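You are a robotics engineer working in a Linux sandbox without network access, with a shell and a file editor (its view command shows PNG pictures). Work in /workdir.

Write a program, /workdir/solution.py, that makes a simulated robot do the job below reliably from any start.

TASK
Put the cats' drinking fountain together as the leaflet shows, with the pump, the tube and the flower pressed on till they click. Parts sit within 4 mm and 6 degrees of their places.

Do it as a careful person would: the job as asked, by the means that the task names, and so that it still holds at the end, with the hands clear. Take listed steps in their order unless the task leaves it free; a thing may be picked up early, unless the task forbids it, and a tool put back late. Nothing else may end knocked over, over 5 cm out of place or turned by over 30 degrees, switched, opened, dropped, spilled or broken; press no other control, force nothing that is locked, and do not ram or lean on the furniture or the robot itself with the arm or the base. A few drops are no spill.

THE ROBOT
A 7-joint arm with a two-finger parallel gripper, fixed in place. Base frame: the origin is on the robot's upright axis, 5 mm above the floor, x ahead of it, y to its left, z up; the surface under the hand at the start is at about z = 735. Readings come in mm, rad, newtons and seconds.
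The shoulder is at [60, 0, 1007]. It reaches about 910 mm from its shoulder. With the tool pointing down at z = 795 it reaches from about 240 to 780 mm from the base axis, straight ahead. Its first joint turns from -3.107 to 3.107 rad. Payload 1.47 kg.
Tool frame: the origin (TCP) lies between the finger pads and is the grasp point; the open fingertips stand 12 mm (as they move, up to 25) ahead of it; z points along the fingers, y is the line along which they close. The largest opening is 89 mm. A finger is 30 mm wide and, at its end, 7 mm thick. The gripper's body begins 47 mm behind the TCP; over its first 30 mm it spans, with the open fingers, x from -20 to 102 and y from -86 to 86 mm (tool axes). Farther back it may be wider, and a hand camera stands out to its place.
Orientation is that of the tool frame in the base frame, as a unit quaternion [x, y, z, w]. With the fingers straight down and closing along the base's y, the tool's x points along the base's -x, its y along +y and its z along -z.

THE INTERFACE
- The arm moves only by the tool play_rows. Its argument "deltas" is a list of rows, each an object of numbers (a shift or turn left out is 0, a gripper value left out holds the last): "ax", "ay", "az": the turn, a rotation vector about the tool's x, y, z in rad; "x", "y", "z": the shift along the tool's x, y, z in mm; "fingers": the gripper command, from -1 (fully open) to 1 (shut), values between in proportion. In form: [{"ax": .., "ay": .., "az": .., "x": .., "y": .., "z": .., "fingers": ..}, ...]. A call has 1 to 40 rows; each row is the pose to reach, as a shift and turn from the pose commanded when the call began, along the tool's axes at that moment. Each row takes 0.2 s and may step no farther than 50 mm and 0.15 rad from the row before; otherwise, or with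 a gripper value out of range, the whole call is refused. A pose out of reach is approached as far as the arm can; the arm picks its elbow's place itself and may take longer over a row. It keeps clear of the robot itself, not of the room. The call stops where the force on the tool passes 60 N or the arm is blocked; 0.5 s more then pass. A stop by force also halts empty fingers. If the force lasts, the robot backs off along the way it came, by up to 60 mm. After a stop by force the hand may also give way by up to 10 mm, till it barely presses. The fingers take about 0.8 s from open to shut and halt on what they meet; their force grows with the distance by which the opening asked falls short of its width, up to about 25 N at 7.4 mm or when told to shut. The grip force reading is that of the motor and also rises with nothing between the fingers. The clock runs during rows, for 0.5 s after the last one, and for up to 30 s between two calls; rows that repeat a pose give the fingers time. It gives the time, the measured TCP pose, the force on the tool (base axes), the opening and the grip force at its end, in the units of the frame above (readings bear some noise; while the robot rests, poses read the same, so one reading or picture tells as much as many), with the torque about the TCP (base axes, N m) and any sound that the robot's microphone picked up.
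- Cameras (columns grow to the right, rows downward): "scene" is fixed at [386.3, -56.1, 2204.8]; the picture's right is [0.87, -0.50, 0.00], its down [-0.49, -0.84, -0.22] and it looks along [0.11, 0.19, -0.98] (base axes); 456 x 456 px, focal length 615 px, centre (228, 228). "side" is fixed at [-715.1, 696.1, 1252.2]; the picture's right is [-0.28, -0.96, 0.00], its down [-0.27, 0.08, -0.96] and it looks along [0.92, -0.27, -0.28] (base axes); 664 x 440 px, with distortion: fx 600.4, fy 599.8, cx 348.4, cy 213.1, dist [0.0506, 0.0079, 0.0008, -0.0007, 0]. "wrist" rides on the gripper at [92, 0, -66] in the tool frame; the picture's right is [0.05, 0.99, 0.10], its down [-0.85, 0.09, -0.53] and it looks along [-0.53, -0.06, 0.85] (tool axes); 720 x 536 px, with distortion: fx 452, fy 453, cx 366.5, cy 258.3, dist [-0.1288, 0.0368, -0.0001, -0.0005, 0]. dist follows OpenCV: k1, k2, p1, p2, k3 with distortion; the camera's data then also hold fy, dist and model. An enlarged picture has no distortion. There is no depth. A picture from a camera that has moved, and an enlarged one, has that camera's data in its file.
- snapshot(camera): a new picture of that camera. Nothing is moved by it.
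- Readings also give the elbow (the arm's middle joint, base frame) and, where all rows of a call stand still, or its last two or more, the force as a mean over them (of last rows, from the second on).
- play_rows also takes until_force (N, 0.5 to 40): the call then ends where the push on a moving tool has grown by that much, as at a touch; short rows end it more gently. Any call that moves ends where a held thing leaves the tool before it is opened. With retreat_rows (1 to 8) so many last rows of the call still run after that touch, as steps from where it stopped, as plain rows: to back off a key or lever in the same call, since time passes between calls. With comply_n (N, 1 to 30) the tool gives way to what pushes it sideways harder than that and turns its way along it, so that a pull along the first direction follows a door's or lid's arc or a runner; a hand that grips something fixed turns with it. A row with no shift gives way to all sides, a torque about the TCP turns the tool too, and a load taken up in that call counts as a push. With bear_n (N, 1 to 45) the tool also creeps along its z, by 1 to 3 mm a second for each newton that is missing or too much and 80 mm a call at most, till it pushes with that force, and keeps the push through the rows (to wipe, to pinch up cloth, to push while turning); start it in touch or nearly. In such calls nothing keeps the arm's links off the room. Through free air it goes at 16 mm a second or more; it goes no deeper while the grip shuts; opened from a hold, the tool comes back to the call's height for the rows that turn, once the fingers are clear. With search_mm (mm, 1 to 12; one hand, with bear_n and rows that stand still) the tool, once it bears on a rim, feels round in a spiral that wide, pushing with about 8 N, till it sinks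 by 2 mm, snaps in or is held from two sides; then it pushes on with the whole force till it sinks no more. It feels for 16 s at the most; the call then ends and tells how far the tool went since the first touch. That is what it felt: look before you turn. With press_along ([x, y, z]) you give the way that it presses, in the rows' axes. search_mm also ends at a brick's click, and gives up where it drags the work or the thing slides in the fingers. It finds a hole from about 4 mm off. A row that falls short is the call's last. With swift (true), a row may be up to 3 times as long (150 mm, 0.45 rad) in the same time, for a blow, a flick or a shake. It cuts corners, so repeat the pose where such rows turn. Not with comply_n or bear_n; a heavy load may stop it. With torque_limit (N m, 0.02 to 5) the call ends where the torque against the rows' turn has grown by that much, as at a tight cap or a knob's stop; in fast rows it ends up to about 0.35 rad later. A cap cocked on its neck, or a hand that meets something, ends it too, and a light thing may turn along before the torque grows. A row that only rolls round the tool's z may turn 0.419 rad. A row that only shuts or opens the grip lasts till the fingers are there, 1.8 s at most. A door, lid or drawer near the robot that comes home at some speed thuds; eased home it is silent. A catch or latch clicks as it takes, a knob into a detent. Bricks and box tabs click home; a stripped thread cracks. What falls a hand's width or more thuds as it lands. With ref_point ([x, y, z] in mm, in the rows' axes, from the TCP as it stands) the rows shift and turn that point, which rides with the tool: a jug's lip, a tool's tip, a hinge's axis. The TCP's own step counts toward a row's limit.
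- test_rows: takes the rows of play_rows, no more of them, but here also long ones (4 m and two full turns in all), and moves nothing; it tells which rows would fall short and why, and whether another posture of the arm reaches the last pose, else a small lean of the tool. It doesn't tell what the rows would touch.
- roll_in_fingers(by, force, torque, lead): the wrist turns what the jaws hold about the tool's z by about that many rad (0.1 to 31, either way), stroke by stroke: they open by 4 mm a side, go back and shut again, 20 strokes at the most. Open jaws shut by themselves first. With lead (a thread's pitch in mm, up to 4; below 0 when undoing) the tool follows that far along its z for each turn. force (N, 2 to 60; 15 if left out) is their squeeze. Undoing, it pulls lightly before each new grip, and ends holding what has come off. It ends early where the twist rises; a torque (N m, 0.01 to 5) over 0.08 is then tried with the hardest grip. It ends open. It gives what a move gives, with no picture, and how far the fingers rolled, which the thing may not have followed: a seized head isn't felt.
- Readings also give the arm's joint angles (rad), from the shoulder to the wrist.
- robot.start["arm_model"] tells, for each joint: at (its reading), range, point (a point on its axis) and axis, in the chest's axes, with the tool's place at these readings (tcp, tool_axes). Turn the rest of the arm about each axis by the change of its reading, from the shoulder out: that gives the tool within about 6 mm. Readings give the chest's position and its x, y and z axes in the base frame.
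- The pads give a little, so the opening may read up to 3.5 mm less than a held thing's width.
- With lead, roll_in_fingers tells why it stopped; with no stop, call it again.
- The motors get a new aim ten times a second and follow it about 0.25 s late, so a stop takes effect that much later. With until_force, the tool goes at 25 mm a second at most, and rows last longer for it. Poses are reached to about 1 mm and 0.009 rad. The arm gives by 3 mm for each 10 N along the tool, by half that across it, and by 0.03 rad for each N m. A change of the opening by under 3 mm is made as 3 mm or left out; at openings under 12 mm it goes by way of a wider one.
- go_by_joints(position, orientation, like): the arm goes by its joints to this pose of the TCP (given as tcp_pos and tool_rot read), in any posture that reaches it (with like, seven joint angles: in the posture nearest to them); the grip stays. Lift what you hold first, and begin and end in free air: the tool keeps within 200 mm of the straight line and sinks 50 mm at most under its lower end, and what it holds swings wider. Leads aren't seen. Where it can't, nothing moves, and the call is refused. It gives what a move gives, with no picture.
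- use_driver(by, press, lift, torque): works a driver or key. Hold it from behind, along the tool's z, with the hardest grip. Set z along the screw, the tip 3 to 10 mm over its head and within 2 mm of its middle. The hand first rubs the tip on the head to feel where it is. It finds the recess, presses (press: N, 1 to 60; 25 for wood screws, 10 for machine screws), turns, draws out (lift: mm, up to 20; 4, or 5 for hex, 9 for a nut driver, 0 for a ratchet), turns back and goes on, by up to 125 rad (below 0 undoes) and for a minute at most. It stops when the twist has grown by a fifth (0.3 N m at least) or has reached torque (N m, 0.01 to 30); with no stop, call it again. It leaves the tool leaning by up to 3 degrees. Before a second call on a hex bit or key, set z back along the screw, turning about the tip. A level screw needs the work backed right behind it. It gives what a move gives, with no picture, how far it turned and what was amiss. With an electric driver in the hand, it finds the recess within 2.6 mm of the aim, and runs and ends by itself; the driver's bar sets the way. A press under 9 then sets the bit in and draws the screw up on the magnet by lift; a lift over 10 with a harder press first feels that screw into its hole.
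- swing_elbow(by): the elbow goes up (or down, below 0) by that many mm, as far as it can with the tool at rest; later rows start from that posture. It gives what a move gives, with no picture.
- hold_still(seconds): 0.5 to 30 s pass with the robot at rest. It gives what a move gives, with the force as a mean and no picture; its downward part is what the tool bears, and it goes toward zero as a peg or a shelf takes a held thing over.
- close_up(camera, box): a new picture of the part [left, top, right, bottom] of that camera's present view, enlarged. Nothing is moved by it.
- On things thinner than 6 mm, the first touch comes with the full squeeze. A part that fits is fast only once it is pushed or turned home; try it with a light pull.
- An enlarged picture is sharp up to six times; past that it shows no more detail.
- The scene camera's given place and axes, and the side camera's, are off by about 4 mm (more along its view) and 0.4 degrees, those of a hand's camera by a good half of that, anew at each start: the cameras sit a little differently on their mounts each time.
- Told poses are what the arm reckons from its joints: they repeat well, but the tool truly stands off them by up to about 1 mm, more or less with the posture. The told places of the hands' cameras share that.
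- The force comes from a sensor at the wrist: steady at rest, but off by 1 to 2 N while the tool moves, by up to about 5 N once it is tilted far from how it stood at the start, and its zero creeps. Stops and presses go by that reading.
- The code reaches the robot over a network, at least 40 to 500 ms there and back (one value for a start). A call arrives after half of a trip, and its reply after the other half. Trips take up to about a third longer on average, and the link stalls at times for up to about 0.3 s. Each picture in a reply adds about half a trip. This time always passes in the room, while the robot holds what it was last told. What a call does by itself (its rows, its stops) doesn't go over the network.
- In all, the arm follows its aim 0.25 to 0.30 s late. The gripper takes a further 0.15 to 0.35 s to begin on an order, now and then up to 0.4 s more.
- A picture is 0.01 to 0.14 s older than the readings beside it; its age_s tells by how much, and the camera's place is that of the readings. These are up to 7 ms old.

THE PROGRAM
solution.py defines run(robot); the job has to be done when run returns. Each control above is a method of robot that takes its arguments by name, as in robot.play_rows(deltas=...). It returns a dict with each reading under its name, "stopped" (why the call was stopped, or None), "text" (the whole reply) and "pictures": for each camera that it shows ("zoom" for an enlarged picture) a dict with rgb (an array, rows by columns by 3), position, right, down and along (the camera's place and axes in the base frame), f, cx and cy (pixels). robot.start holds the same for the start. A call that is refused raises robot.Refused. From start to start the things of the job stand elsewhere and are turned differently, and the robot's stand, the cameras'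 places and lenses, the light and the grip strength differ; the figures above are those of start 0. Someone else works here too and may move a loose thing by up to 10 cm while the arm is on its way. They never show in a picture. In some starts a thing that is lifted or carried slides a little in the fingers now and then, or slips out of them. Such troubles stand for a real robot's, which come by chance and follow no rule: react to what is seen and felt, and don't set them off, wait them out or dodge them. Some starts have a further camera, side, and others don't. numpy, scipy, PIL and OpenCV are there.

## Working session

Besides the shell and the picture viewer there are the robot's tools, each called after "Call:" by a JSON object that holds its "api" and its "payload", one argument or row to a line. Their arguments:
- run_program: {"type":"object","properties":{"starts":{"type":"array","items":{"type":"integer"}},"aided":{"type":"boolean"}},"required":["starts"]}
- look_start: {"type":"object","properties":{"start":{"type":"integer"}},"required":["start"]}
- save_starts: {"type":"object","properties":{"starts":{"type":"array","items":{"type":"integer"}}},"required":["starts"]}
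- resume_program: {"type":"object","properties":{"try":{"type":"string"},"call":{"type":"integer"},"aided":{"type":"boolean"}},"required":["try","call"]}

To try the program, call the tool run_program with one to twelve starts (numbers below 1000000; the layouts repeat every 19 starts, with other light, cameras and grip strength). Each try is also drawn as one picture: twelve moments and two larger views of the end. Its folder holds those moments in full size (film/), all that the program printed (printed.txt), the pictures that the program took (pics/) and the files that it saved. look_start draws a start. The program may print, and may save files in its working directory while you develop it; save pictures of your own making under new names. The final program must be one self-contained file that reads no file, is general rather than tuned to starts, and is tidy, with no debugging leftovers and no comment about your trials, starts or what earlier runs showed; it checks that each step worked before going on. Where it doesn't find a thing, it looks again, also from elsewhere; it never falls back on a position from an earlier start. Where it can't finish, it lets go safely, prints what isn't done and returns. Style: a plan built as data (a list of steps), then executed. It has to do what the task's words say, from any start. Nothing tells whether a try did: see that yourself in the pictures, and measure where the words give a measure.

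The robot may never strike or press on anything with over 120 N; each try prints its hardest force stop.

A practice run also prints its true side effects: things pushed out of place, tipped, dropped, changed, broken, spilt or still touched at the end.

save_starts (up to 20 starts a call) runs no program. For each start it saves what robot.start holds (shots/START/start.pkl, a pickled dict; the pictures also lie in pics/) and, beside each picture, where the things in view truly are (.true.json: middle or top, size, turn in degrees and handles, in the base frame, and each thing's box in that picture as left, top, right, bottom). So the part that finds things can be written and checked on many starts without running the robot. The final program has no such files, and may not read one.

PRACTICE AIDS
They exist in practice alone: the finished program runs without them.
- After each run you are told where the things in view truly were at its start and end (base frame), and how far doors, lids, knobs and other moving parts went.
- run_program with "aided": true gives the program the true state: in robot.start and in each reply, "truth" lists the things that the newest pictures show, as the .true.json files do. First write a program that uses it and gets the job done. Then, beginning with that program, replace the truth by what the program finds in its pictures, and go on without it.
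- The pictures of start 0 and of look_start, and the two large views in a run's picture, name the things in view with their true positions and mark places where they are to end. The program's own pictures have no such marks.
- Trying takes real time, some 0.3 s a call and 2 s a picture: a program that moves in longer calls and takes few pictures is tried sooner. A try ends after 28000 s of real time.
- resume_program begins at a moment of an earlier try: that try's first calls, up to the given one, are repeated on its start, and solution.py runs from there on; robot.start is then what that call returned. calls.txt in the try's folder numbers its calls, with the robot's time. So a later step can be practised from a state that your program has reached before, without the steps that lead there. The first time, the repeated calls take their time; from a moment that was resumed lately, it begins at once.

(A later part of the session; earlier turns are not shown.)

Call:
{"api": "run_program", "payload": {
  "starts": [118,119,120,121,122,123,124,125,126,127,128,129]
}}

```text
start 118: the program ran to its end; ended at 673 s after 346 calls; force stops 0; side effects: none; picture: runs/066_start118/film.png
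truly, at the start (base frame, mm): fountain bowl middle [418.0, 530.0, 774.0], turned -32.0 degrees; sponge sleeve middle [209.0, 459.0, 746.0], turned -99.0 degrees; filter basket middle [676.0, 534.0, 748.0], turned -74.0 degrees; charcoal filter middle [56.0, 405.0, 747.0], turned 174.0 degrees; charcoal filter middle [649.0, 342.0, 747.0], turned -6.0 degrees; drinking dish middle [56.0, 607.0, 750.0], turned 86.0 degrees; fountain pump middle [373.0, 350.0, 756.0], turned -103.0 degrees; riser tube middle [240.0, 609.0, 745.0], turned 165.0 degrees; flower spout middle [528.0, 352.0, 748.0], turned 136.0 degrees
truly, at the end (base frame, mm): fountain bowl middle [418.0, 530.0, 774.0], turned -32.0 degrees; sponge sleeve middle [419.0, 529.0, 760.0], turned -87.0 degrees; filter basket middle [418.0, 529.0, 795.0], turned -89.0 degrees; charcoal filter middle [374.0, 528.0, 799.0], turned 92.0 degrees; charcoal filter middle [462.0, 531.0, 799.0], turned -89.0 degrees; drinking dish middle [419.0, 530.0, 824.0], turned 87.0 degrees; fountain pump middle [418.0, 530.0, 765.0], turned -102.0 degrees; flower spout middle [418.0, 530.0, 862.0], turned 133.0 degrees
done: find the parts and measure the bowl
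done: set the pump in the bowl
done: press the pump till it clicks
done: slip the sponge over the pump
done: set the tube on the pump
done: press the tube till it clicks
trouble: the part slipped out of the fingers
done: lower the basket over the tube
done: lay the first filter in the basket
done: lay the second filter in the basket
done: lower the dish over the tube
done: set the flower on the tube
done: press the flower till it clicks
done: take the hand away

start 119: the program ran to its end; ended at 752 s after 317 calls; force stops 0; side effects: none; picture: runs/066_start119/film.png
truly, at the start (base frame, mm): fountain bowl middle [621.0, 348.0, 770.0], turned -45.0 degrees; sponge sleeve middle [466.0, 291.0, 744.0], turned 177.0 degrees; filter basket middle [461.0, 610.0, 746.0], turned 57.0 degrees; charcoal filter middle [251.0, 539.0, 745.0], turned 103.0 degrees; charcoal filter middle [677.0, 100.0, 745.0], turned -24.0 degrees; drinking dish middle [875.0, 233.0, 748.0], turned 39.0 degrees; fountain pump middle [392.0, 390.0, 753.0], turned 170.0 degrees; riser tube middle [430.0, 467.0, 742.0], turned -54.0 degrees; flower spout middle [548.0, 146.0, 745.0], turned -27.0 degrees
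truly, at the end (base frame, mm): fountain bowl middle [621.0, 348.0, 770.0], turned -45.0 degrees; sponge sleeve middle [622.0, 348.0, 757.0], turned 169.0 degrees; filter basket middle [621.0, 348.0, 790.0], turned 67.0 degrees; charcoal filter middle [582.0, 363.0, 793.0], turned 68.0 degrees; charcoal filter middle [660.0, 333.0, 793.0], turned -112.0 degrees; drinking dish middle [622.0, 348.0, 818.0], turned -14.0 degrees; fountain pump middle [621.0, 348.0, 761.0], turned 163.0 degrees; riser tube middle [621.0, 348.0, 811.0], turned 142.0 degrees; flower spout middle [621.0, 348.0, 854.0], turned -23.0 degrees
done: find the parts and measure the bowl
done: set the pump in the bowl
done: press the pump till it clicks
done: slip the sponge over the pump
done: set the tube on the pump
done: press the tube till it clicks
done: lower the basket over the tube
done: lay the first filter in the basket
done: lay the second filter in the basket
done: lower the dish over the tube
done: set the flower on the tube
done: press the flower till it clicks
done: take the hand away

start 120: the program ran to its end; ended at 675 s after 338 calls; force stops 0; side effects: none; picture: runs/066_start120/film.png
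truly, at the start (base frame, mm): fountain bowl middle [564.0, 184.0, 790.0], turned -63.0 degrees; sponge sleeve middle [489.0, 25.0, 761.0], turned 154.0 degrees; filter basket middle [412.0, 548.0, 763.0], turned 109.0 degrees; charcoal filter middle [185.0, 379.0, 762.0], turned -67.0 degrees; charcoal filter middle [611.0, -150.0, 762.0], turned -43.0 degrees; drinking dish middle [767.0, 15.0, 765.0], turned 29.0 degrees; fountain pump middle [346.0, 280.0, 771.0], turned 65.0 degrees; riser tube middle [297.0, 187.0, 759.0], turned -147.0 degrees; flower spout middle [346.0, 127.0, 762.0], turned 69.0 degrees
truly, at the end (base frame, mm): fountain bowl middle [564.0, 184.0, 790.0], turned -64.0 degrees; sponge sleeve middle [564.0, 185.0, 776.0], turned -149.0 degrees; filter basket middle [565.0, 184.0, 813.0], turned 56.0 degrees; charcoal filter middle [603.0, 159.0, 816.0], turned -124.0 degrees; charcoal filter middle [528.0, 211.0, 816.0], turned 56.0 degrees; drinking dish middle [564.0, 185.0, 843.0], turned 39.0 degrees; fountain pump middle [564.0, 184.0, 780.0], turned 63.0 degrees; riser tube middle [564.0, 184.0, 835.0], turned -41.0 degrees; flower spout middle [564.0, 184.0, 883.0], turned 176.0 degrees
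done: find the parts and measure the bowl
trouble: the pump no longer lies where it did
done: set the pump in the bowl
done: press the pump till it clicks
done: slip the sponge over the pump
done: set the tube on the pump
done: press the tube till it clicks
done: lower the basket over the tube
done: lay the first filter in the basket
done: lay the second filter in the basket
done: lower the dish over the tube
done: set the flower on the tube
done: press the flower till it clicks
done: take the hand away

start 121: the program ran to its end; ended at 665 s after 312 calls; force stops 0; side effects: none; picture: runs/066_start121/film.png
truly, at the start (base frame, mm): fountain bowl middle [640.0, 316.0, 790.0], turned -41.0 degrees; sponge sleeve middle [543.0, 177.0, 761.0], turned 61.0 degrees; filter basket middle [421.0, 610.0, 763.0], turned -177.0 degrees; charcoal filter middle [317.0, 404.0, 762.0], turned 147.0 degrees; charcoal filter middle [751.0, -25.0, 762.0], turned -31.0 degrees; drinking dish middle [858.0, 98.0, 765.0], turned 52.0 degrees; fountain pump middle [445.0, 251.0, 771.0], turned 144.0 degrees; riser tube middle [491.0, 423.0, 759.0], turned -65.0 degrees; flower spout middle [598.0, 105.0, 762.0], turned 0.0 degrees
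truly, at the end (base frame, mm): fountain bowl middle [640.0, 319.0, 790.0], turned -41.0 degrees; sponge sleeve middle [639.0, 319.0, 776.0], turned 132.0 degrees; filter basket middle [639.0, 318.0, 812.0], turned -111.0 degrees; charcoal filter middle [597.0, 334.0, 815.0], turned 68.0 degrees; charcoal filter middle [682.0, 301.0, 815.0], turned -111.0 degrees; drinking dish middle [640.0, 319.0, 842.0], turned 12.0 degrees; fountain pump middle [640.0, 319.0, 780.0], turned 149.0 degrees; riser tube middle [640.0, 319.0, 834.0], turned 127.0 degrees; flower spout middle [640.0, 319.0, 881.0], turned 4.0 degrees
done: find the parts and measure the bowl
done: set the pump in the bowl
done: press the pump till it clicks
done: slip the sponge over the pump
done: set the tube on the pump
done: press the tube till it clicks
done: lower the basket over the tube
done: lay the first filter in the basket
done: lay the second filter in the basket
done: lower the dish over the tube
done: set the flower on the tube
done: press the flower till it clicks
done: take the hand away

start 122: the program ran to its end; ended at 704 s after 370 calls; force stops 0; side effects: none; picture: runs/066_start122/film.png
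truly, at the start (base frame, mm): fountain bowl middle [685.0, 301.0, 784.0], turned -32.0 degrees; sponge sleeve middle [527.0, 490.0, 758.0], turned -23.0 degrees; filter basket middle [427.0, 570.0, 760.0], turned 32.0 degrees; charcoal filter middle [405.0, 327.0, 759.0], turned -55.0 degrees; charcoal filter middle [759.0, -50.0, 759.0], turned -57.0 degrees; drinking dish middle [931.0, 52.0, 762.0], turned -50.0 degrees; fountain pump middle [631.0, 499.0, 768.0], turned 26.0 degrees; riser tube middle [664.0, 89.0, 757.0], turned -15.0 degrees; flower spout middle [538.0, 187.0, 760.0], turned 78.0 degrees
truly, at the end (base frame, mm): fountain bowl middle [687.0, 300.0, 784.0], turned -31.0 degrees; sponge sleeve middle [688.0, 300.0, 771.0], turned -9.0 degrees; filter basket middle [687.0, 300.0, 803.0], turned 61.0 degrees; charcoal filter middle [653.0, 318.0, 806.0], turned 61.0 degrees; charcoal filter middle [722.0, 280.0, 806.0], turned -119.0 degrees; drinking dish middle [687.0, 300.0, 829.0], turned -44.0 degrees; fountain pump middle [687.0, 300.0, 775.0], turned 14.0 degrees; riser tube middle [687.0, 300.0, 822.0], turned 148.0 degrees; flower spout middle [687.0, 300.0, 864.0], turned 139.0 degrees
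done: find the parts and measure the bowl
done: set the pump in the bowl
done: press the pump till it clicks
done: slip the sponge over the pump
done: set the tube on the pump
done: press the tube till it clicks
done: lower the basket over the tube
done: lay the first filter in the basket
done: lay the second filter in the basket
done: lower the dish over the tube
done: set the flower on the tube
done: press the flower till it clicks
done: take the hand away

start 123: the program ran to its end; ended at 689 s after 343 calls; force stops 0; side effects: none; picture: runs/066_start123/film.png
truly, at the start (base frame, mm): fountain bowl middle [642.0, 214.0, 782.0], turned 52.0 degrees; sponge sleeve middle [570.0, -16.0, 755.0], turned 109.0 degrees; filter basket middle [478.0, 534.0, 757.0], turned -134.0 degrees; charcoal filter middle [372.0, 277.0, 756.0], turned -9.0 degrees; charcoal filter middle [758.0, -164.0, 756.0], turned 177.0 degrees; drinking dish middle [855.0, 30.0, 759.0], turned 73.0 degrees; fountain pump middle [513.0, 48.0, 765.0], turned 116.0 degrees; riser tube middle [572.0, 436.0, 754.0], turned 88.0 degrees; flower spout middle [399.0, 137.0, 757.0], turned 94.0 degrees
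truly, at the end (base frame, mm): fountain bowl middle [643.0, 215.0, 782.0], turned 52.0 degrees; sponge sleeve middle [643.0, 215.0, 769.0], turned 105.0 degrees; filter basket middle [643.0, 215.0, 802.0], turned -124.0 degrees; charcoal filter middle [678.0, 192.0, 805.0], turned -123.0 degrees; charcoal filter middle [610.0, 238.0, 805.0], turned 56.0 degrees; drinking dish middle [642.0, 215.0, 829.0], turned 54.0 degrees; fountain pump middle [643.0, 215.0, 773.0], turned 112.0 degrees; riser tube middle [643.0, 215.0, 822.0], turned 131.0 degrees; flower spout middle [643.0, 215.0, 865.0], turned 101.0 degrees
done: find the parts and measure the bowl
done: set the pump in the bowl
done: press the pump till it clicks
done: slip the sponge over the pump
done: set the tube on the pump
done: press the tube till it clicks
done: lower the basket over the tube
trouble: the filter no longer lies where it did
done: lay the first filter in the basket
done: lay the second filter in the basket
done: lower the dish over the tube
done: set the flower on the tube
done: press the flower till it clicks
done: take the hand away

start 124: the program ran to its end; ended at 776 s after 338 calls; force stops 0; side effects: none; picture: runs/066_start124/film.png
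truly, at the start (base frame, mm): fountain bowl middle [544.0, 265.0, 774.0], turned -35.0 degrees; sponge sleeve middle [517.0, 70.0, 745.0], turned 15.0 degrees; filter basket middle [257.0, 631.0, 747.0], turned -29.0 degrees; charcoal filter middle [176.0, 395.0, 746.0], turned -9.0 degrees; charcoal filter middle [760.0, -26.0, 746.0], turned -55.0 degrees; drinking dish middle [867.0, 206.0, 749.0], turned 160.0 degrees; fountain pump middle [440.0, 162.0, 755.0], turned -160.0 degrees; riser tube middle [347.0, 363.0, 743.0], turned 36.0 degrees; flower spout middle [288.0, 212.0, 746.0], turned -19.0 degrees; leaflet middle [680.0, 568.0, 870.0], turned -46.0 degrees
truly, at the end (base frame, mm): fountain bowl middle [546.0, 267.0, 774.0], turned -37.0 degrees; sponge sleeve middle [546.0, 268.0, 760.0], turned 18.0 degrees; filter basket middle [546.0, 267.0, 796.0], turned -118.0 degrees; charcoal filter middle [586.0, 247.0, 800.0], turned -118.0 degrees; charcoal filter middle [506.0, 290.0, 800.0], turned 61.0 degrees; drinking dish middle [546.0, 267.0, 827.0], turned 120.0 degrees; fountain pump middle [546.0, 267.0, 764.0], turned -56.0 degrees; riser tube middle [546.0, 267.0, 819.0], turned -58.0 degrees; flower spout middle [546.0, 267.0, 866.0], turned 76.0 degrees
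done: find the parts and measure the bowl
done: set the pump in the bowl
done: press the pump till it clicks
done: slip the sponge over the pump
done: set the tube on the pump
done: press the tube till it clicks
done: lower the basket over the tube
done: lay the first filter in the basket
done: lay the second filter in the basket
done: lower the dish over the tube
done: set the flower on the tube
done: press the flower till it clicks
done: take the hand away

start 125: the program ran to its end; ended at 718 s after 362 calls; force stops 0; side effects: none; picture: runs/066_start125/film.png
truly, at the start (base frame, mm): fountain bowl middle [279.0, 584.0, 772.0], turned -4.0 degrees; sponge sleeve middle [116.0, 457.0, 744.0], turned -173.0 degrees; filter basket middle [553.0, 644.0, 746.0], turned 6.0 degrees; charcoal filter middle [-23.0, 451.0, 745.0], turned 171.0 degrees; charcoal filter middle [564.0, 413.0, 745.0], turned -1.0 degrees; drinking dish middle [-143.0, 652.0, 748.0], turned 90.0 degrees; fountain pump middle [107.0, 621.0, 754.0], turned 39.0 degrees; riser tube middle [146.0, 701.0, 743.0], turned -108.0 degrees; flower spout middle [415.0, 395.0, 745.0], turned -176.0 degrees
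truly, at the end (base frame, mm): fountain bowl middle [281.0, 586.0, 772.0], turned -6.0 degrees; sponge sleeve middle [281.0, 586.0, 759.0], turned -177.0 degrees; filter basket middle [282.0, 587.0, 794.0], turned 112.0 degrees; charcoal filter middle [241.0, 571.0, 797.0], turned 112.0 degrees; charcoal filter middle [324.0, 604.0, 797.0], turned -67.0 degrees; drinking dish middle [281.0, 586.0, 823.0], turned 90.0 degrees; fountain pump middle [281.0, 586.0, 763.0], turned 38.0 degrees; riser tube middle [281.0, 586.0, 816.0], turned -44.0 degrees; flower spout middle [281.0, 586.0, 862.0], turned -180.0 degrees
done: find the parts and measure the bowl
done: set the pump in the bowl
done: press the pump till it clicks
done: slip the sponge over the pump
done: set the tube on the pump
done: press the tube till it clicks
done: lower the basket over the tube
done: lay the first filter in the basket
done: lay the second filter in the basket
done: lower the dish over the tube
done: set the flower on the tube
done: press the flower till it clicks
done: take the hand away

start 126: the program ran to its end; ended at 694 s after 316 calls; force stops 0; side effects: none; picture: runs/066_start126/film.png
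truly, at the start (base frame, mm): fountain bowl middle [607.0, 156.0, 769.0], turned -53.0 degrees; sponge sleeve middle [448.0, 142.0, 742.0], turned 59.0 degrees; filter basket middle [345.0, 494.0, 744.0], turned 28.0 degrees; charcoal filter middle [297.0, 292.0, 743.0], turned 119.0 degrees; charcoal filter middle [705.0, -142.0, 743.0], turned -58.0 degrees; drinking dish middle [818.0, 19.0, 746.0], turned 16.0 degrees; fountain pump middle [384.0, 183.0, 752.0], turned -119.0 degrees; riser tube middle [426.0, 267.0, 741.0], turned 109.0 degrees; flower spout middle [542.0, -3.0, 744.0], turned -61.0 degrees
truly, at the end (base frame, mm): fountain bowl middle [608.0, 157.0, 769.0], turned -53.0 degrees; sponge sleeve middle [607.0, 157.0, 756.0], turned -25.0 degrees; filter basket middle [608.0, 158.0, 791.0], turned 52.0 degrees; charcoal filter middle [574.0, 184.0, 794.0], turned 52.0 degrees; charcoal filter middle [643.0, 132.0, 794.0], turned -128.0 degrees; drinking dish middle [608.0, 157.0, 819.0], turned 23.0 degrees; fountain pump middle [608.0, 157.0, 760.0], turned -112.0 degrees; riser tube middle [608.0, 157.0, 811.0], turned 27.0 degrees; flower spout middle [608.0, 157.0, 856.0], turned -23.0 degrees
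done: find the parts and measure the bowl
done: set the pump in the bowl
done: press the pump till it clicks
done: slip the sponge over the pump
trouble: the tube no longer lies where it did
done: set the tube on the pump
done: press the tube till it clicks
done: lower the basket over the tube
done: lay the first filter in the basket
done: lay the second filter in the basket
done: lower the dish over the tube
done: set the flower on the tube
done: press the flower till it clicks
done: take the hand away

start 127: the program ran to its end; ended at 885 s after 408 calls; force stops 0; side effects: none; picture: runs/066_start127/film.png
truly, at the start (base frame, mm): fountain bowl middle [577.0, 232.0, 773.0], turned -20.0 degrees; sponge sleeve middle [441.0, 165.0, 746.0], turned -68.0 degrees; filter basket middle [439.0, 621.0, 748.0], turned 1.0 degrees; charcoal filter middle [310.0, 365.0, 747.0], turned -49.0 degrees; charcoal filter middle [755.0, -64.0, 747.0], turned -57.0 degrees; drinking dish middle [870.0, 44.0, 750.0], turned 39.0 degrees; fountain pump middle [618.0, 38.0, 756.0], turned -52.0 degrees; riser tube middle [753.0, 203.0, 745.0], turned 69.0 degrees; flower spout middle [497.0, 462.0, 747.0], turned 104.0 degrees
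truly, at the end (base frame, mm): fountain bowl middle [645.0, 250.0, 773.0], turned -22.0 degrees; sponge sleeve middle [645.0, 250.0, 760.0], turned -76.0 degrees; filter basket middle [645.0, 250.0, 794.0], turned 81.0 degrees; charcoal filter middle [688.0, 244.0, 797.0], turned -99.0 degrees; charcoal filter middle [603.0, 256.0, 797.0], turned 81.0 degrees; drinking dish middle [646.0, 250.0, 822.0], turned 7.0 degrees; fountain pump middle [645.0, 250.0, 764.0], turned -40.0 degrees; riser tube middle [645.0, 250.0, 815.0], turned -61.0 degrees; flower spout middle [645.0, 250.0, 859.0], turned 102.0 degrees
done: find the parts and measure the bowl
trouble: the bowl is not where it was
trouble: the part slipped out of the fingers
done: set the pump in the bowl
done: press the pump till it clicks
done: slip the sponge over the pump
done: set the tube on the pump
done: press the tube till it clicks
done: lower the basket over the tube
done: lay the first filter in the basket
done: lay the second filter in the basket
done: lower the dish over the tube
done: set the flower on the tube
done: press the flower till it clicks
done: take the hand away

start 128: the program ran to its end; ended at 661 s after 352 calls; force stops 0; side effects: none; picture: runs/066_start128/film.png
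truly, at the start (base frame, mm): fountain bowl middle [462.0, 491.0, 785.0], turned 43.0 degrees; sponge sleeve middle [354.0, 339.0, 758.0], turned -116.0 degrees; filter basket middle [672.0, 285.0, 760.0], turned -64.0 degrees; charcoal filter middle [80.0, 666.0, 759.0], turned 138.0 degrees; charcoal filter middle [545.0, 179.0, 759.0], turned -23.0 degrees; drinking dish middle [352.0, 690.0, 762.0], turned 106.0 degrees; fountain pump middle [198.0, 469.0, 768.0], turned -126.0 degrees; riser tube middle [246.0, 388.0, 756.0], turned 104.0 degrees; flower spout middle [300.0, 435.0, 759.0], turned 64.0 degrees
truly, at the end (base frame, mm): fountain bowl middle [462.0, 491.0, 785.0], turned 43.0 degrees; sponge sleeve middle [462.0, 491.0, 772.0], turned -104.0 degrees; filter basket middle [463.0, 491.0, 806.0], turned -94.0 degrees; charcoal filter middle [421.0, 494.0, 809.0], turned 86.0 degrees; charcoal filter middle [506.0, 486.0, 809.0], turned -95.0 degrees; drinking dish middle [463.0, 491.0, 835.0], turned 102.0 degrees; fountain pump middle [462.0, 491.0, 776.0], turned -130.0 degrees; riser tube middle [462.0, 491.0, 827.0], turned -49.0 degrees; flower spout middle [462.0, 491.0, 872.0], turned -6.0 degrees
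done: find the parts and measure the bowl
trouble: the pump no longer lies where it did
done: set the pump in the bowl
done: press the pump till it clicks
done: slip the sponge over the pump
done: set the tube on the pump
done: press the tube till it clicks
done: lower the basket over the tube
done: lay the first filter in the basket
done: lay the second filter in the basket
done: lower the dish over the tube
done: set the flower on the tube
done: press the flower till it clicks
done: take the hand away

start 129: the program ran to its end; ended at 740 s after 373 calls; force stops 0; side effects: none; picture: runs/066_start129/film.png
truly, at the start (base frame, mm): fountain bowl middle [362.0, 567.0, 788.0], turned -41.0 degrees; sponge sleeve middle [144.0, 503.0, 761.0], turned -54.0 degrees; filter basket middle [610.0, 283.0, 763.0], turned -69.0 degrees; charcoal filter middle [4.0, 735.0, 762.0], turned -121.0 degrees; charcoal filter middle [496.0, 148.0, 762.0], turned 160.0 degrees; drinking dish middle [235.0, 816.0, 765.0], turned -37.0 degrees; fountain pump middle [320.0, 362.0, 771.0], turned 30.0 degrees; riser tube middle [282.0, 671.0, 759.0], turned -150.0 degrees; flower spout middle [114.0, 604.0, 762.0], turned -67.0 degrees
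truly, at the end (base frame, mm): fountain bowl middle [362.0, 567.0, 788.0], turned -41.0 degrees; sponge sleeve middle [362.0, 567.0, 775.0], turned -117.0 degrees; filter basket middle [363.0, 568.0, 810.0], turned -83.0 degrees; charcoal filter middle [320.0, 562.0, 813.0], turned 97.0 degrees; charcoal filter middle [406.0, 575.0, 813.0], turned -82.0 degrees; drinking dish middle [363.0, 567.0, 839.0], turned -13.0 degrees; fountain pump middle [362.0, 567.0, 779.0], turned 39.0 degrees; riser tube middle [362.0, 567.0, 831.0], turned 19.0 degrees; flower spout middle [362.0, 567.0, 877.0], turned -68.0 degrees
done: find the parts and measure the bowl
done: set the pump in the bowl
done: press the pump till it clicks
trouble: the sponge no longer lies where it did
done: slip the sponge over the pump
done: set the tube on the pump
done: press the tube till it clicks
done: lower the basket over the tube
done: lay the first filter in the basket
done: lay the second filter in the basket
done: lower the dish over the tube
done: set the flower on the tube
done: press the flower till it clicks
done: take the hand away
```

View /workdir/runs/066_start127/film.png

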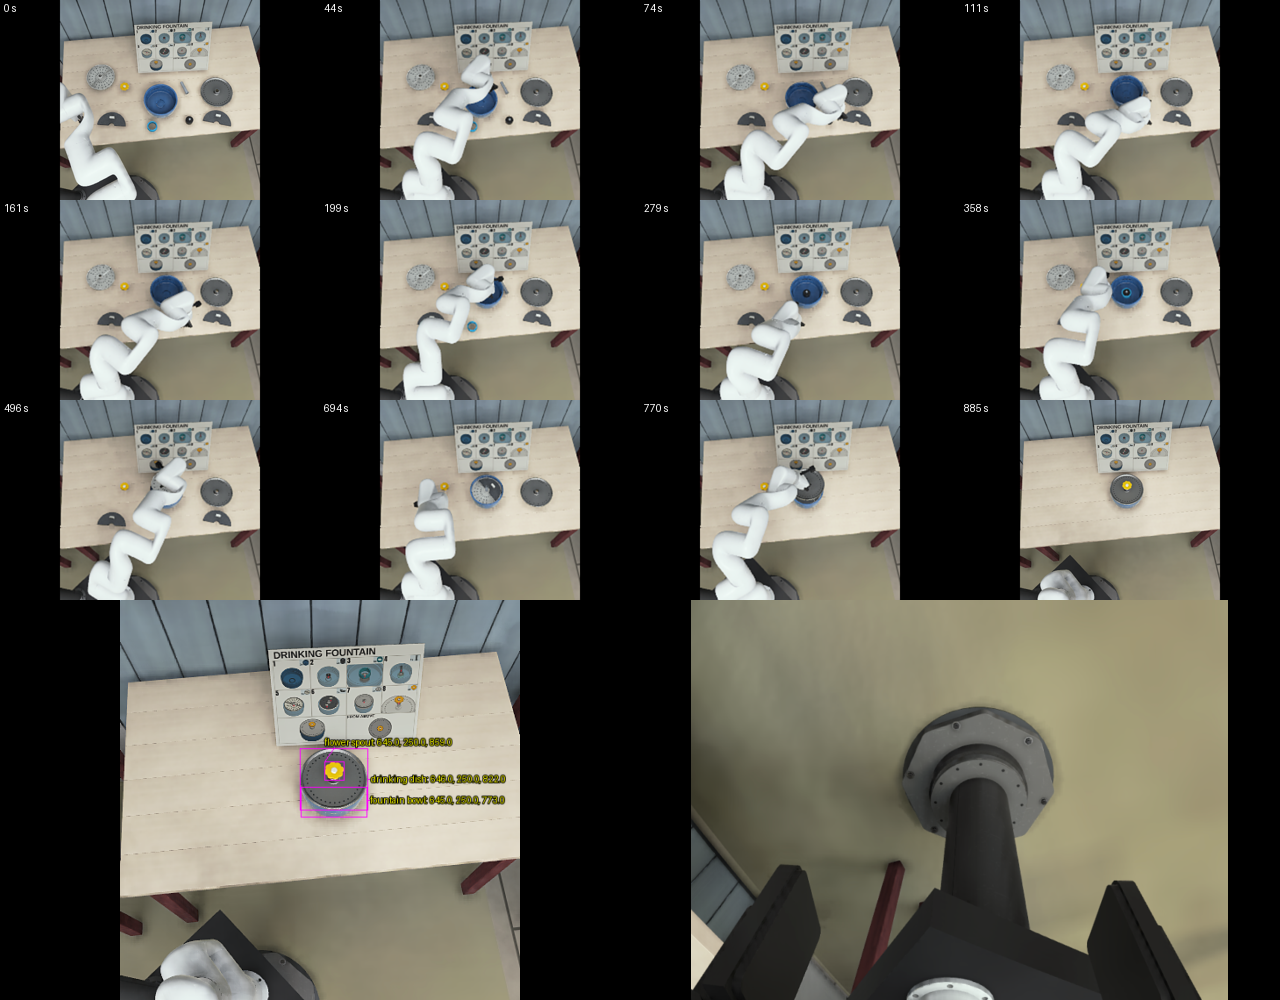

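Call:
{"api": "run_program", "payload": {
  "starts": [130,131,132,133,134,135,136]
}}

```text
start 130: the program ran to its end; ended at 660 s after 313 calls; force stops 0; side effects: none; picture: runs/067_start130/film.png
truly, at the start (base frame, mm): fountain bowl middle [413.0, 504.0, 772.0], turned -57.0 degrees; sponge sleeve middle [358.0, 288.0, 746.0], turned 38.0 degrees; filter basket middle [631.0, 325.0, 748.0], turned 58.0 degrees; charcoal filter middle [90.0, 627.0, 747.0], turned -15.0 degrees; charcoal filter middle [531.0, 174.0, 747.0], turned -92.0 degrees; drinking dish middle [159.0, 809.0, 750.0], turned 42.0 degrees; fountain pump middle [294.0, 606.0, 755.0], turned -38.0 degrees; riser tube middle [325.0, 645.0, 775.0], turned 25.0 degrees; flower spout middle [260.0, 386.0, 747.0], turned -35.0 degrees
truly, at the end (base frame, mm): fountain bowl middle [416.0, 508.0, 772.0], turned -57.0 degrees; sponge sleeve middle [416.0, 509.0, 759.0], turned 31.0 degrees; filter basket middle [416.0, 509.0, 792.0], turned 90.0 degrees; charcoal filter middle [458.0, 510.0, 795.0], turned -89.0 degrees; charcoal filter middle [376.0, 509.0, 795.0], turned 90.0 degrees; drinking dish middle [416.0, 508.0, 819.0], turned 58.0 degrees; fountain pump middle [416.0, 508.0, 763.0], turned -38.0 degrees; riser tube middle [416.0, 508.0, 812.0], turned 11.0 degrees; flower spout middle [416.0, 508.0, 854.0], turned -46.0 degrees
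done: find the parts and measure the bowl
done: set the pump in the bowl
done: press the pump till it clicks
done: slip the sponge over the pump
done: set the tube on the pump
done: press the tube till it clicks
done: lower the basket over the tube
done: lay the first filter in the basket
done: lay the second filter in the basket
done: lower the dish over the tube
done: set the flower on the tube
done: press the flower till it clicks
done: take the hand away

start 131: the program ran to its end; ended at 838 s after 436 calls; force stops 0; side effects: none; picture: runs/067_start131/film.png
truly, at the start (base frame, mm): fountain bowl middle [407.0, 457.0, 779.0], turned -74.0 degrees; sponge sleeve middle [474.0, 245.0, 753.0], turned 30.0 degrees; filter basket middle [714.0, 298.0, 755.0], turned 135.0 degrees; charcoal filter middle [104.0, 588.0, 754.0], turned 95.0 degrees; charcoal filter middle [537.0, 101.0, 754.0], turned -64.0 degrees; drinking dish middle [216.0, 740.0, 757.0], turned 11.0 degrees; fountain pump middle [293.0, 589.0, 763.0], turned -70.0 degrees; riser tube middle [341.0, 655.0, 752.0], turned 0.0 degrees; flower spout middle [249.0, 328.0, 755.0], turned -83.0 degrees
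truly, at the end (base frame, mm): fountain bowl middle [405.0, 457.0, 779.0], turned -74.0 degrees; sponge sleeve middle [405.0, 457.0, 766.0], turned 30.0 degrees; filter basket middle [405.0, 456.0, 798.0], turned -97.0 degrees; charcoal filter middle [366.0, 460.0, 801.0], turned 84.0 degrees; charcoal filter middle [445.0, 451.0, 801.0], turned -97.0 degrees; drinking dish middle [405.0, 456.0, 825.0], turned 9.0 degrees; fountain pump middle [405.0, 457.0, 770.0], turned -71.0 degrees; riser tube middle [405.0, 457.0, 818.0], turned 147.0 degrees; flower spout middle [405.0, 457.0, 859.0], turned -93.0 degrees
done: find the parts and measure the bowl
done: set the pump in the bowl
done: press the pump till it clicks
done: slip the sponge over the pump
done: set the tube on the pump
done: press the tube till it clicks
done: lower the basket over the tube
done: lay the first filter in the basket
trouble: the filter did not sink into its seat
done: lay the second filter in the basket
done: lower the dish over the tube
done: set the flower on the tube
done: press the flower till it clicks
done: take the hand away

start 132: the program ran to its end; ended at 711 s after 368 calls; force stops 0; side effects: none; picture: runs/067_start132/film.png
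truly, at the start (base frame, mm): fountain bowl middle [693.0, 38.0, 778.0], turned -178.0 degrees; sponge sleeve middle [470.0, 11.0, 753.0], turned 15.0 degrees; filter basket middle [878.0, -153.0, 755.0], turned -31.0 degrees; charcoal filter middle [344.0, 289.0, 754.0], turned -14.0 degrees; charcoal filter middle [695.0, -232.0, 754.0], turned -37.0 degrees; drinking dish middle [528.0, 349.0, 757.0], turned 13.0 degrees; fountain pump middle [501.0, 157.0, 763.0], turned 49.0 degrees; riser tube middle [365.0, 98.0, 752.0], turned 157.0 degrees; flower spout middle [565.0, -109.0, 755.0], turned -95.0 degrees
truly, at the end (base frame, mm): fountain bowl middle [693.0, 38.0, 778.0], turned -178.0 degrees; sponge sleeve middle [693.0, 38.0, 766.0], turned 18.0 degrees; filter basket middle [693.0, 37.0, 798.0], turned 39.0 degrees; charcoal filter middle [719.0, 7.0, 801.0], turned -141.0 degrees; charcoal filter middle [669.0, 68.0, 801.0], turned 38.0 degrees; drinking dish middle [693.0, 37.0, 824.0], turned 18.0 degrees; fountain pump middle [693.0, 38.0, 770.0], turned 40.0 degrees; riser tube middle [693.0, 38.0, 817.0], turned -85.0 degrees; flower spout middle [693.0, 38.0, 858.0], turned -96.0 degrees
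done: find the parts and measure the bowl
done: set the pump in the bowl
done: press the pump till it clicks
done: slip the sponge over the pump
done: set the tube on the pump
done: press the tube till it clicks
done: lower the basket over the tube
done: lay the first filter in the basket
done: lay the second filter in the basket
trouble: the part slipped out of the fingers
done: lower the dish over the tube
done: set the flower on the tube
done: press the flower till it clicks
done: take the hand away

start 133: the program ran to its end; ended at 705 s after 313 calls; force stops 0; side effects: none; picture: runs/067_start133/film.png
truly, at the start (base frame, mm): fountain bowl middle [624.0, 315.0, 774.0], turned -70.0 degrees; sponge sleeve middle [376.0, 278.0, 747.0], turned -102.0 degrees; filter basket middle [859.0, 157.0, 749.0], turned 51.0 degrees; charcoal filter middle [278.0, 358.0, 748.0], turned 140.0 degrees; charcoal filter middle [715.0, 26.0, 748.0], turned 122.0 degrees; drinking dish middle [333.0, 564.0, 751.0], turned 24.0 degrees; fountain pump middle [503.0, 499.0, 757.0], turned -42.0 degrees; riser tube middle [554.0, 93.0, 746.0], turned -113.0 degrees; flower spout middle [392.0, 422.0, 748.0], turned 73.0 degrees
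truly, at the end (base frame, mm): fountain bowl middle [625.0, 315.0, 774.0], turned -70.0 degrees; sponge sleeve middle [626.0, 314.0, 761.0], turned -111.0 degrees; filter basket middle [626.0, 314.0, 795.0], turned -10.0 degrees; charcoal filter middle [634.0, 356.0, 798.0], turned -10.0 degrees; charcoal filter middle [619.0, 272.0, 798.0], turned 170.0 degrees; drinking dish middle [625.0, 314.0, 824.0], turned 14.0 degrees; fountain pump middle [625.0, 315.0, 765.0], turned -37.0 degrees; riser tube middle [625.0, 315.0, 816.0], turned 125.0 degrees; flower spout middle [625.0, 315.0, 861.0], turned 64.0 degrees
done: find the parts and measure the bowl
done: set the pump in the bowl
done: press the pump till it clicks
done: slip the sponge over the pump
done: set the tube on the pump
done: press the tube till it clicks
done: lower the basket over the tube
done: lay the first filter in the basket
done: lay the second filter in the basket
done: lower the dish over the tube
done: set the flower on the tube
done: press the flower till it clicks
done: take the hand away

start 134: the program ran to its end; ended at 678 s after 351 calls; force stops 0; side effects: none; picture: runs/067_start134/film.png
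truly, at the start (base frame, mm): fountain bowl middle [546.0, 295.0, 788.0], turned -58.0 degrees; sponge sleeve middle [461.0, 134.0, 759.0], turned 166.0 degrees; filter basket middle [796.0, 78.0, 761.0], turned -45.0 degrees; charcoal filter middle [285.0, 343.0, 760.0], turned 136.0 degrees; charcoal filter middle [659.0, -50.0, 760.0], turned -43.0 degrees; drinking dish middle [366.0, 626.0, 763.0], turned 28.0 degrees; fountain pump middle [564.0, 111.0, 770.0], turned -76.0 degrees; riser tube middle [361.0, 252.0, 758.0], turned 40.0 degrees; flower spout middle [291.0, 496.0, 761.0], turned 46.0 degrees
truly, at the end (base frame, mm): fountain bowl middle [546.0, 295.0, 788.0], turned -58.0 degrees; sponge sleeve middle [546.0, 295.0, 774.0], turned 177.0 degrees; filter basket middle [547.0, 295.0, 810.0], turned 75.0 degrees; charcoal filter middle [504.0, 307.0, 813.0], turned 75.0 degrees; charcoal filter middle [591.0, 283.0, 813.0], turned -105.0 degrees; drinking dish middle [547.0, 295.0, 840.0], turned 20.0 degrees; fountain pump middle [546.0, 295.0, 778.0], turned -69.0 degrees; riser tube middle [546.0, 295.0, 832.0], turned 118.0 degrees; flower spout middle [546.0, 295.0, 879.0], turned 37.0 degrees
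done: find the parts and measure the bowl
done: set the pump in the bowl
done: press the pump till it clicks
done: slip the sponge over the pump
done: set the tube on the pump
done: press the tube till it clicks
done: lower the basket over the tube
trouble: the part slipped out of the fingers
done: lay the first filter in the basket
done: lay the second filter in the basket
done: lower the dish over the tube
done: set the flower on the tube
done: press the flower till it clicks
done: take the hand away

start 135: the program ran to its end; ended at 732 s after 326 calls; force stops 0; side effects: none; picture: runs/067_start135/film.png
truly, at the start (base frame, mm): fountain bowl middle [222.0, 624.0, 781.0], turned -5.0 degrees; sponge sleeve middle [426.0, 436.0, 754.0], turned -91.0 degrees; filter basket middle [541.0, 591.0, 756.0], turned 3.0 degrees; charcoal filter middle [-84.0, 463.0, 755.0], turned -30.0 degrees; charcoal filter middle [588.0, 415.0, 755.0], turned -145.0 degrees; drinking dish middle [-119.0, 709.0, 758.0], turned -8.0 degrees; fountain pump middle [87.0, 408.0, 764.0], turned 116.0 degrees; riser tube middle [274.0, 398.0, 753.0], turned 25.0 degrees; flower spout middle [43.0, 598.0, 756.0], turned -22.0 degrees
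truly, at the end (base frame, mm): fountain bowl middle [222.0, 624.0, 781.0], turned -5.0 degrees; sponge sleeve middle [222.0, 624.0, 768.0], turned -85.0 degrees; filter basket middle [222.0, 625.0, 801.0], turned 112.0 degrees; charcoal filter middle [260.0, 641.0, 804.0], turned -68.0 degrees; charcoal filter middle [184.0, 609.0, 804.0], turned 112.0 degrees; drinking dish middle [222.0, 624.0, 828.0], turned -17.0 degrees; fountain pump middle [222.0, 624.0, 772.0], turned 107.0 degrees; riser tube middle [222.0, 624.0, 821.0], turned 103.0 degrees; flower spout middle [222.0, 624.0, 864.0], turned -23.0 degrees
done: find the parts and measure the bowl
done: set the pump in the bowl
done: press the pump till it clicks
done: slip the sponge over the pump
trouble: the tube no longer lies where it did
done: set the tube on the pump
done: press the tube till it clicks
done: lower the basket over the tube
done: lay the first filter in the basket
done: lay the second filter in the basket
done: lower the dish over the tube
done: set the flower on the tube
done: press the flower till it clicks
done: take the hand away

start 136: the program ran to its end; ended at 804 s after 409 calls; force stops 0; side effects: none; picture: runs/067_start136/film.png
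truly, at the start (base frame, mm): fountain bowl middle [602.0, 188.0, 768.0], turned -37.0 degrees; sponge sleeve middle [530.0, 50.0, 743.0], turned 16.0 degrees; filter basket middle [443.0, 523.0, 745.0], turned -19.0 degrees; charcoal filter middle [283.0, 394.0, 744.0], turned -51.0 degrees; charcoal filter middle [704.0, -127.0, 744.0], turned -52.0 degrees; drinking dish middle [816.0, 11.0, 747.0], turned 28.0 degrees; fountain pump middle [628.0, -20.0, 753.0], turned 179.0 degrees; riser tube middle [487.0, 311.0, 742.0], turned -62.0 degrees; flower spout middle [625.0, 415.0, 745.0], turned 168.0 degrees
truly, at the end (base frame, mm): fountain bowl middle [604.0, 186.0, 768.0], turned -38.0 degrees; sponge sleeve middle [605.0, 186.0, 756.0], turned 48.0 degrees; filter basket middle [605.0, 186.0, 788.0], turned 53.0 degrees; charcoal filter middle [637.0, 162.0, 791.0], turned -127.0 degrees; charcoal filter middle [573.0, 210.0, 791.0], turned 52.0 degrees; drinking dish middle [604.0, 186.0, 814.0], turned 34.0 degrees; fountain pump middle [604.0, 186.0, 760.0], turned -172.0 degrees; riser tube middle [604.0, 186.0, 807.0], turned 98.0 degrees; flower spout middle [604.0, 186.0, 849.0], turned 160.0 degrees
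done: find the parts and measure the bowl
done: set the pump in the bowl
done: press the pump till it clicks
trouble: the part slipped out of the fingers
done: slip the sponge over the pump
done: set the tube on the pump
done: press the tube till it clicks
done: lower the basket over the tube
done: lay the first filter in the basket
done: lay the second filter in the basket
done: lower the dish over the tube
done: set the flower on the tube
done: press the flower till it clicks
done: take the hand away
```

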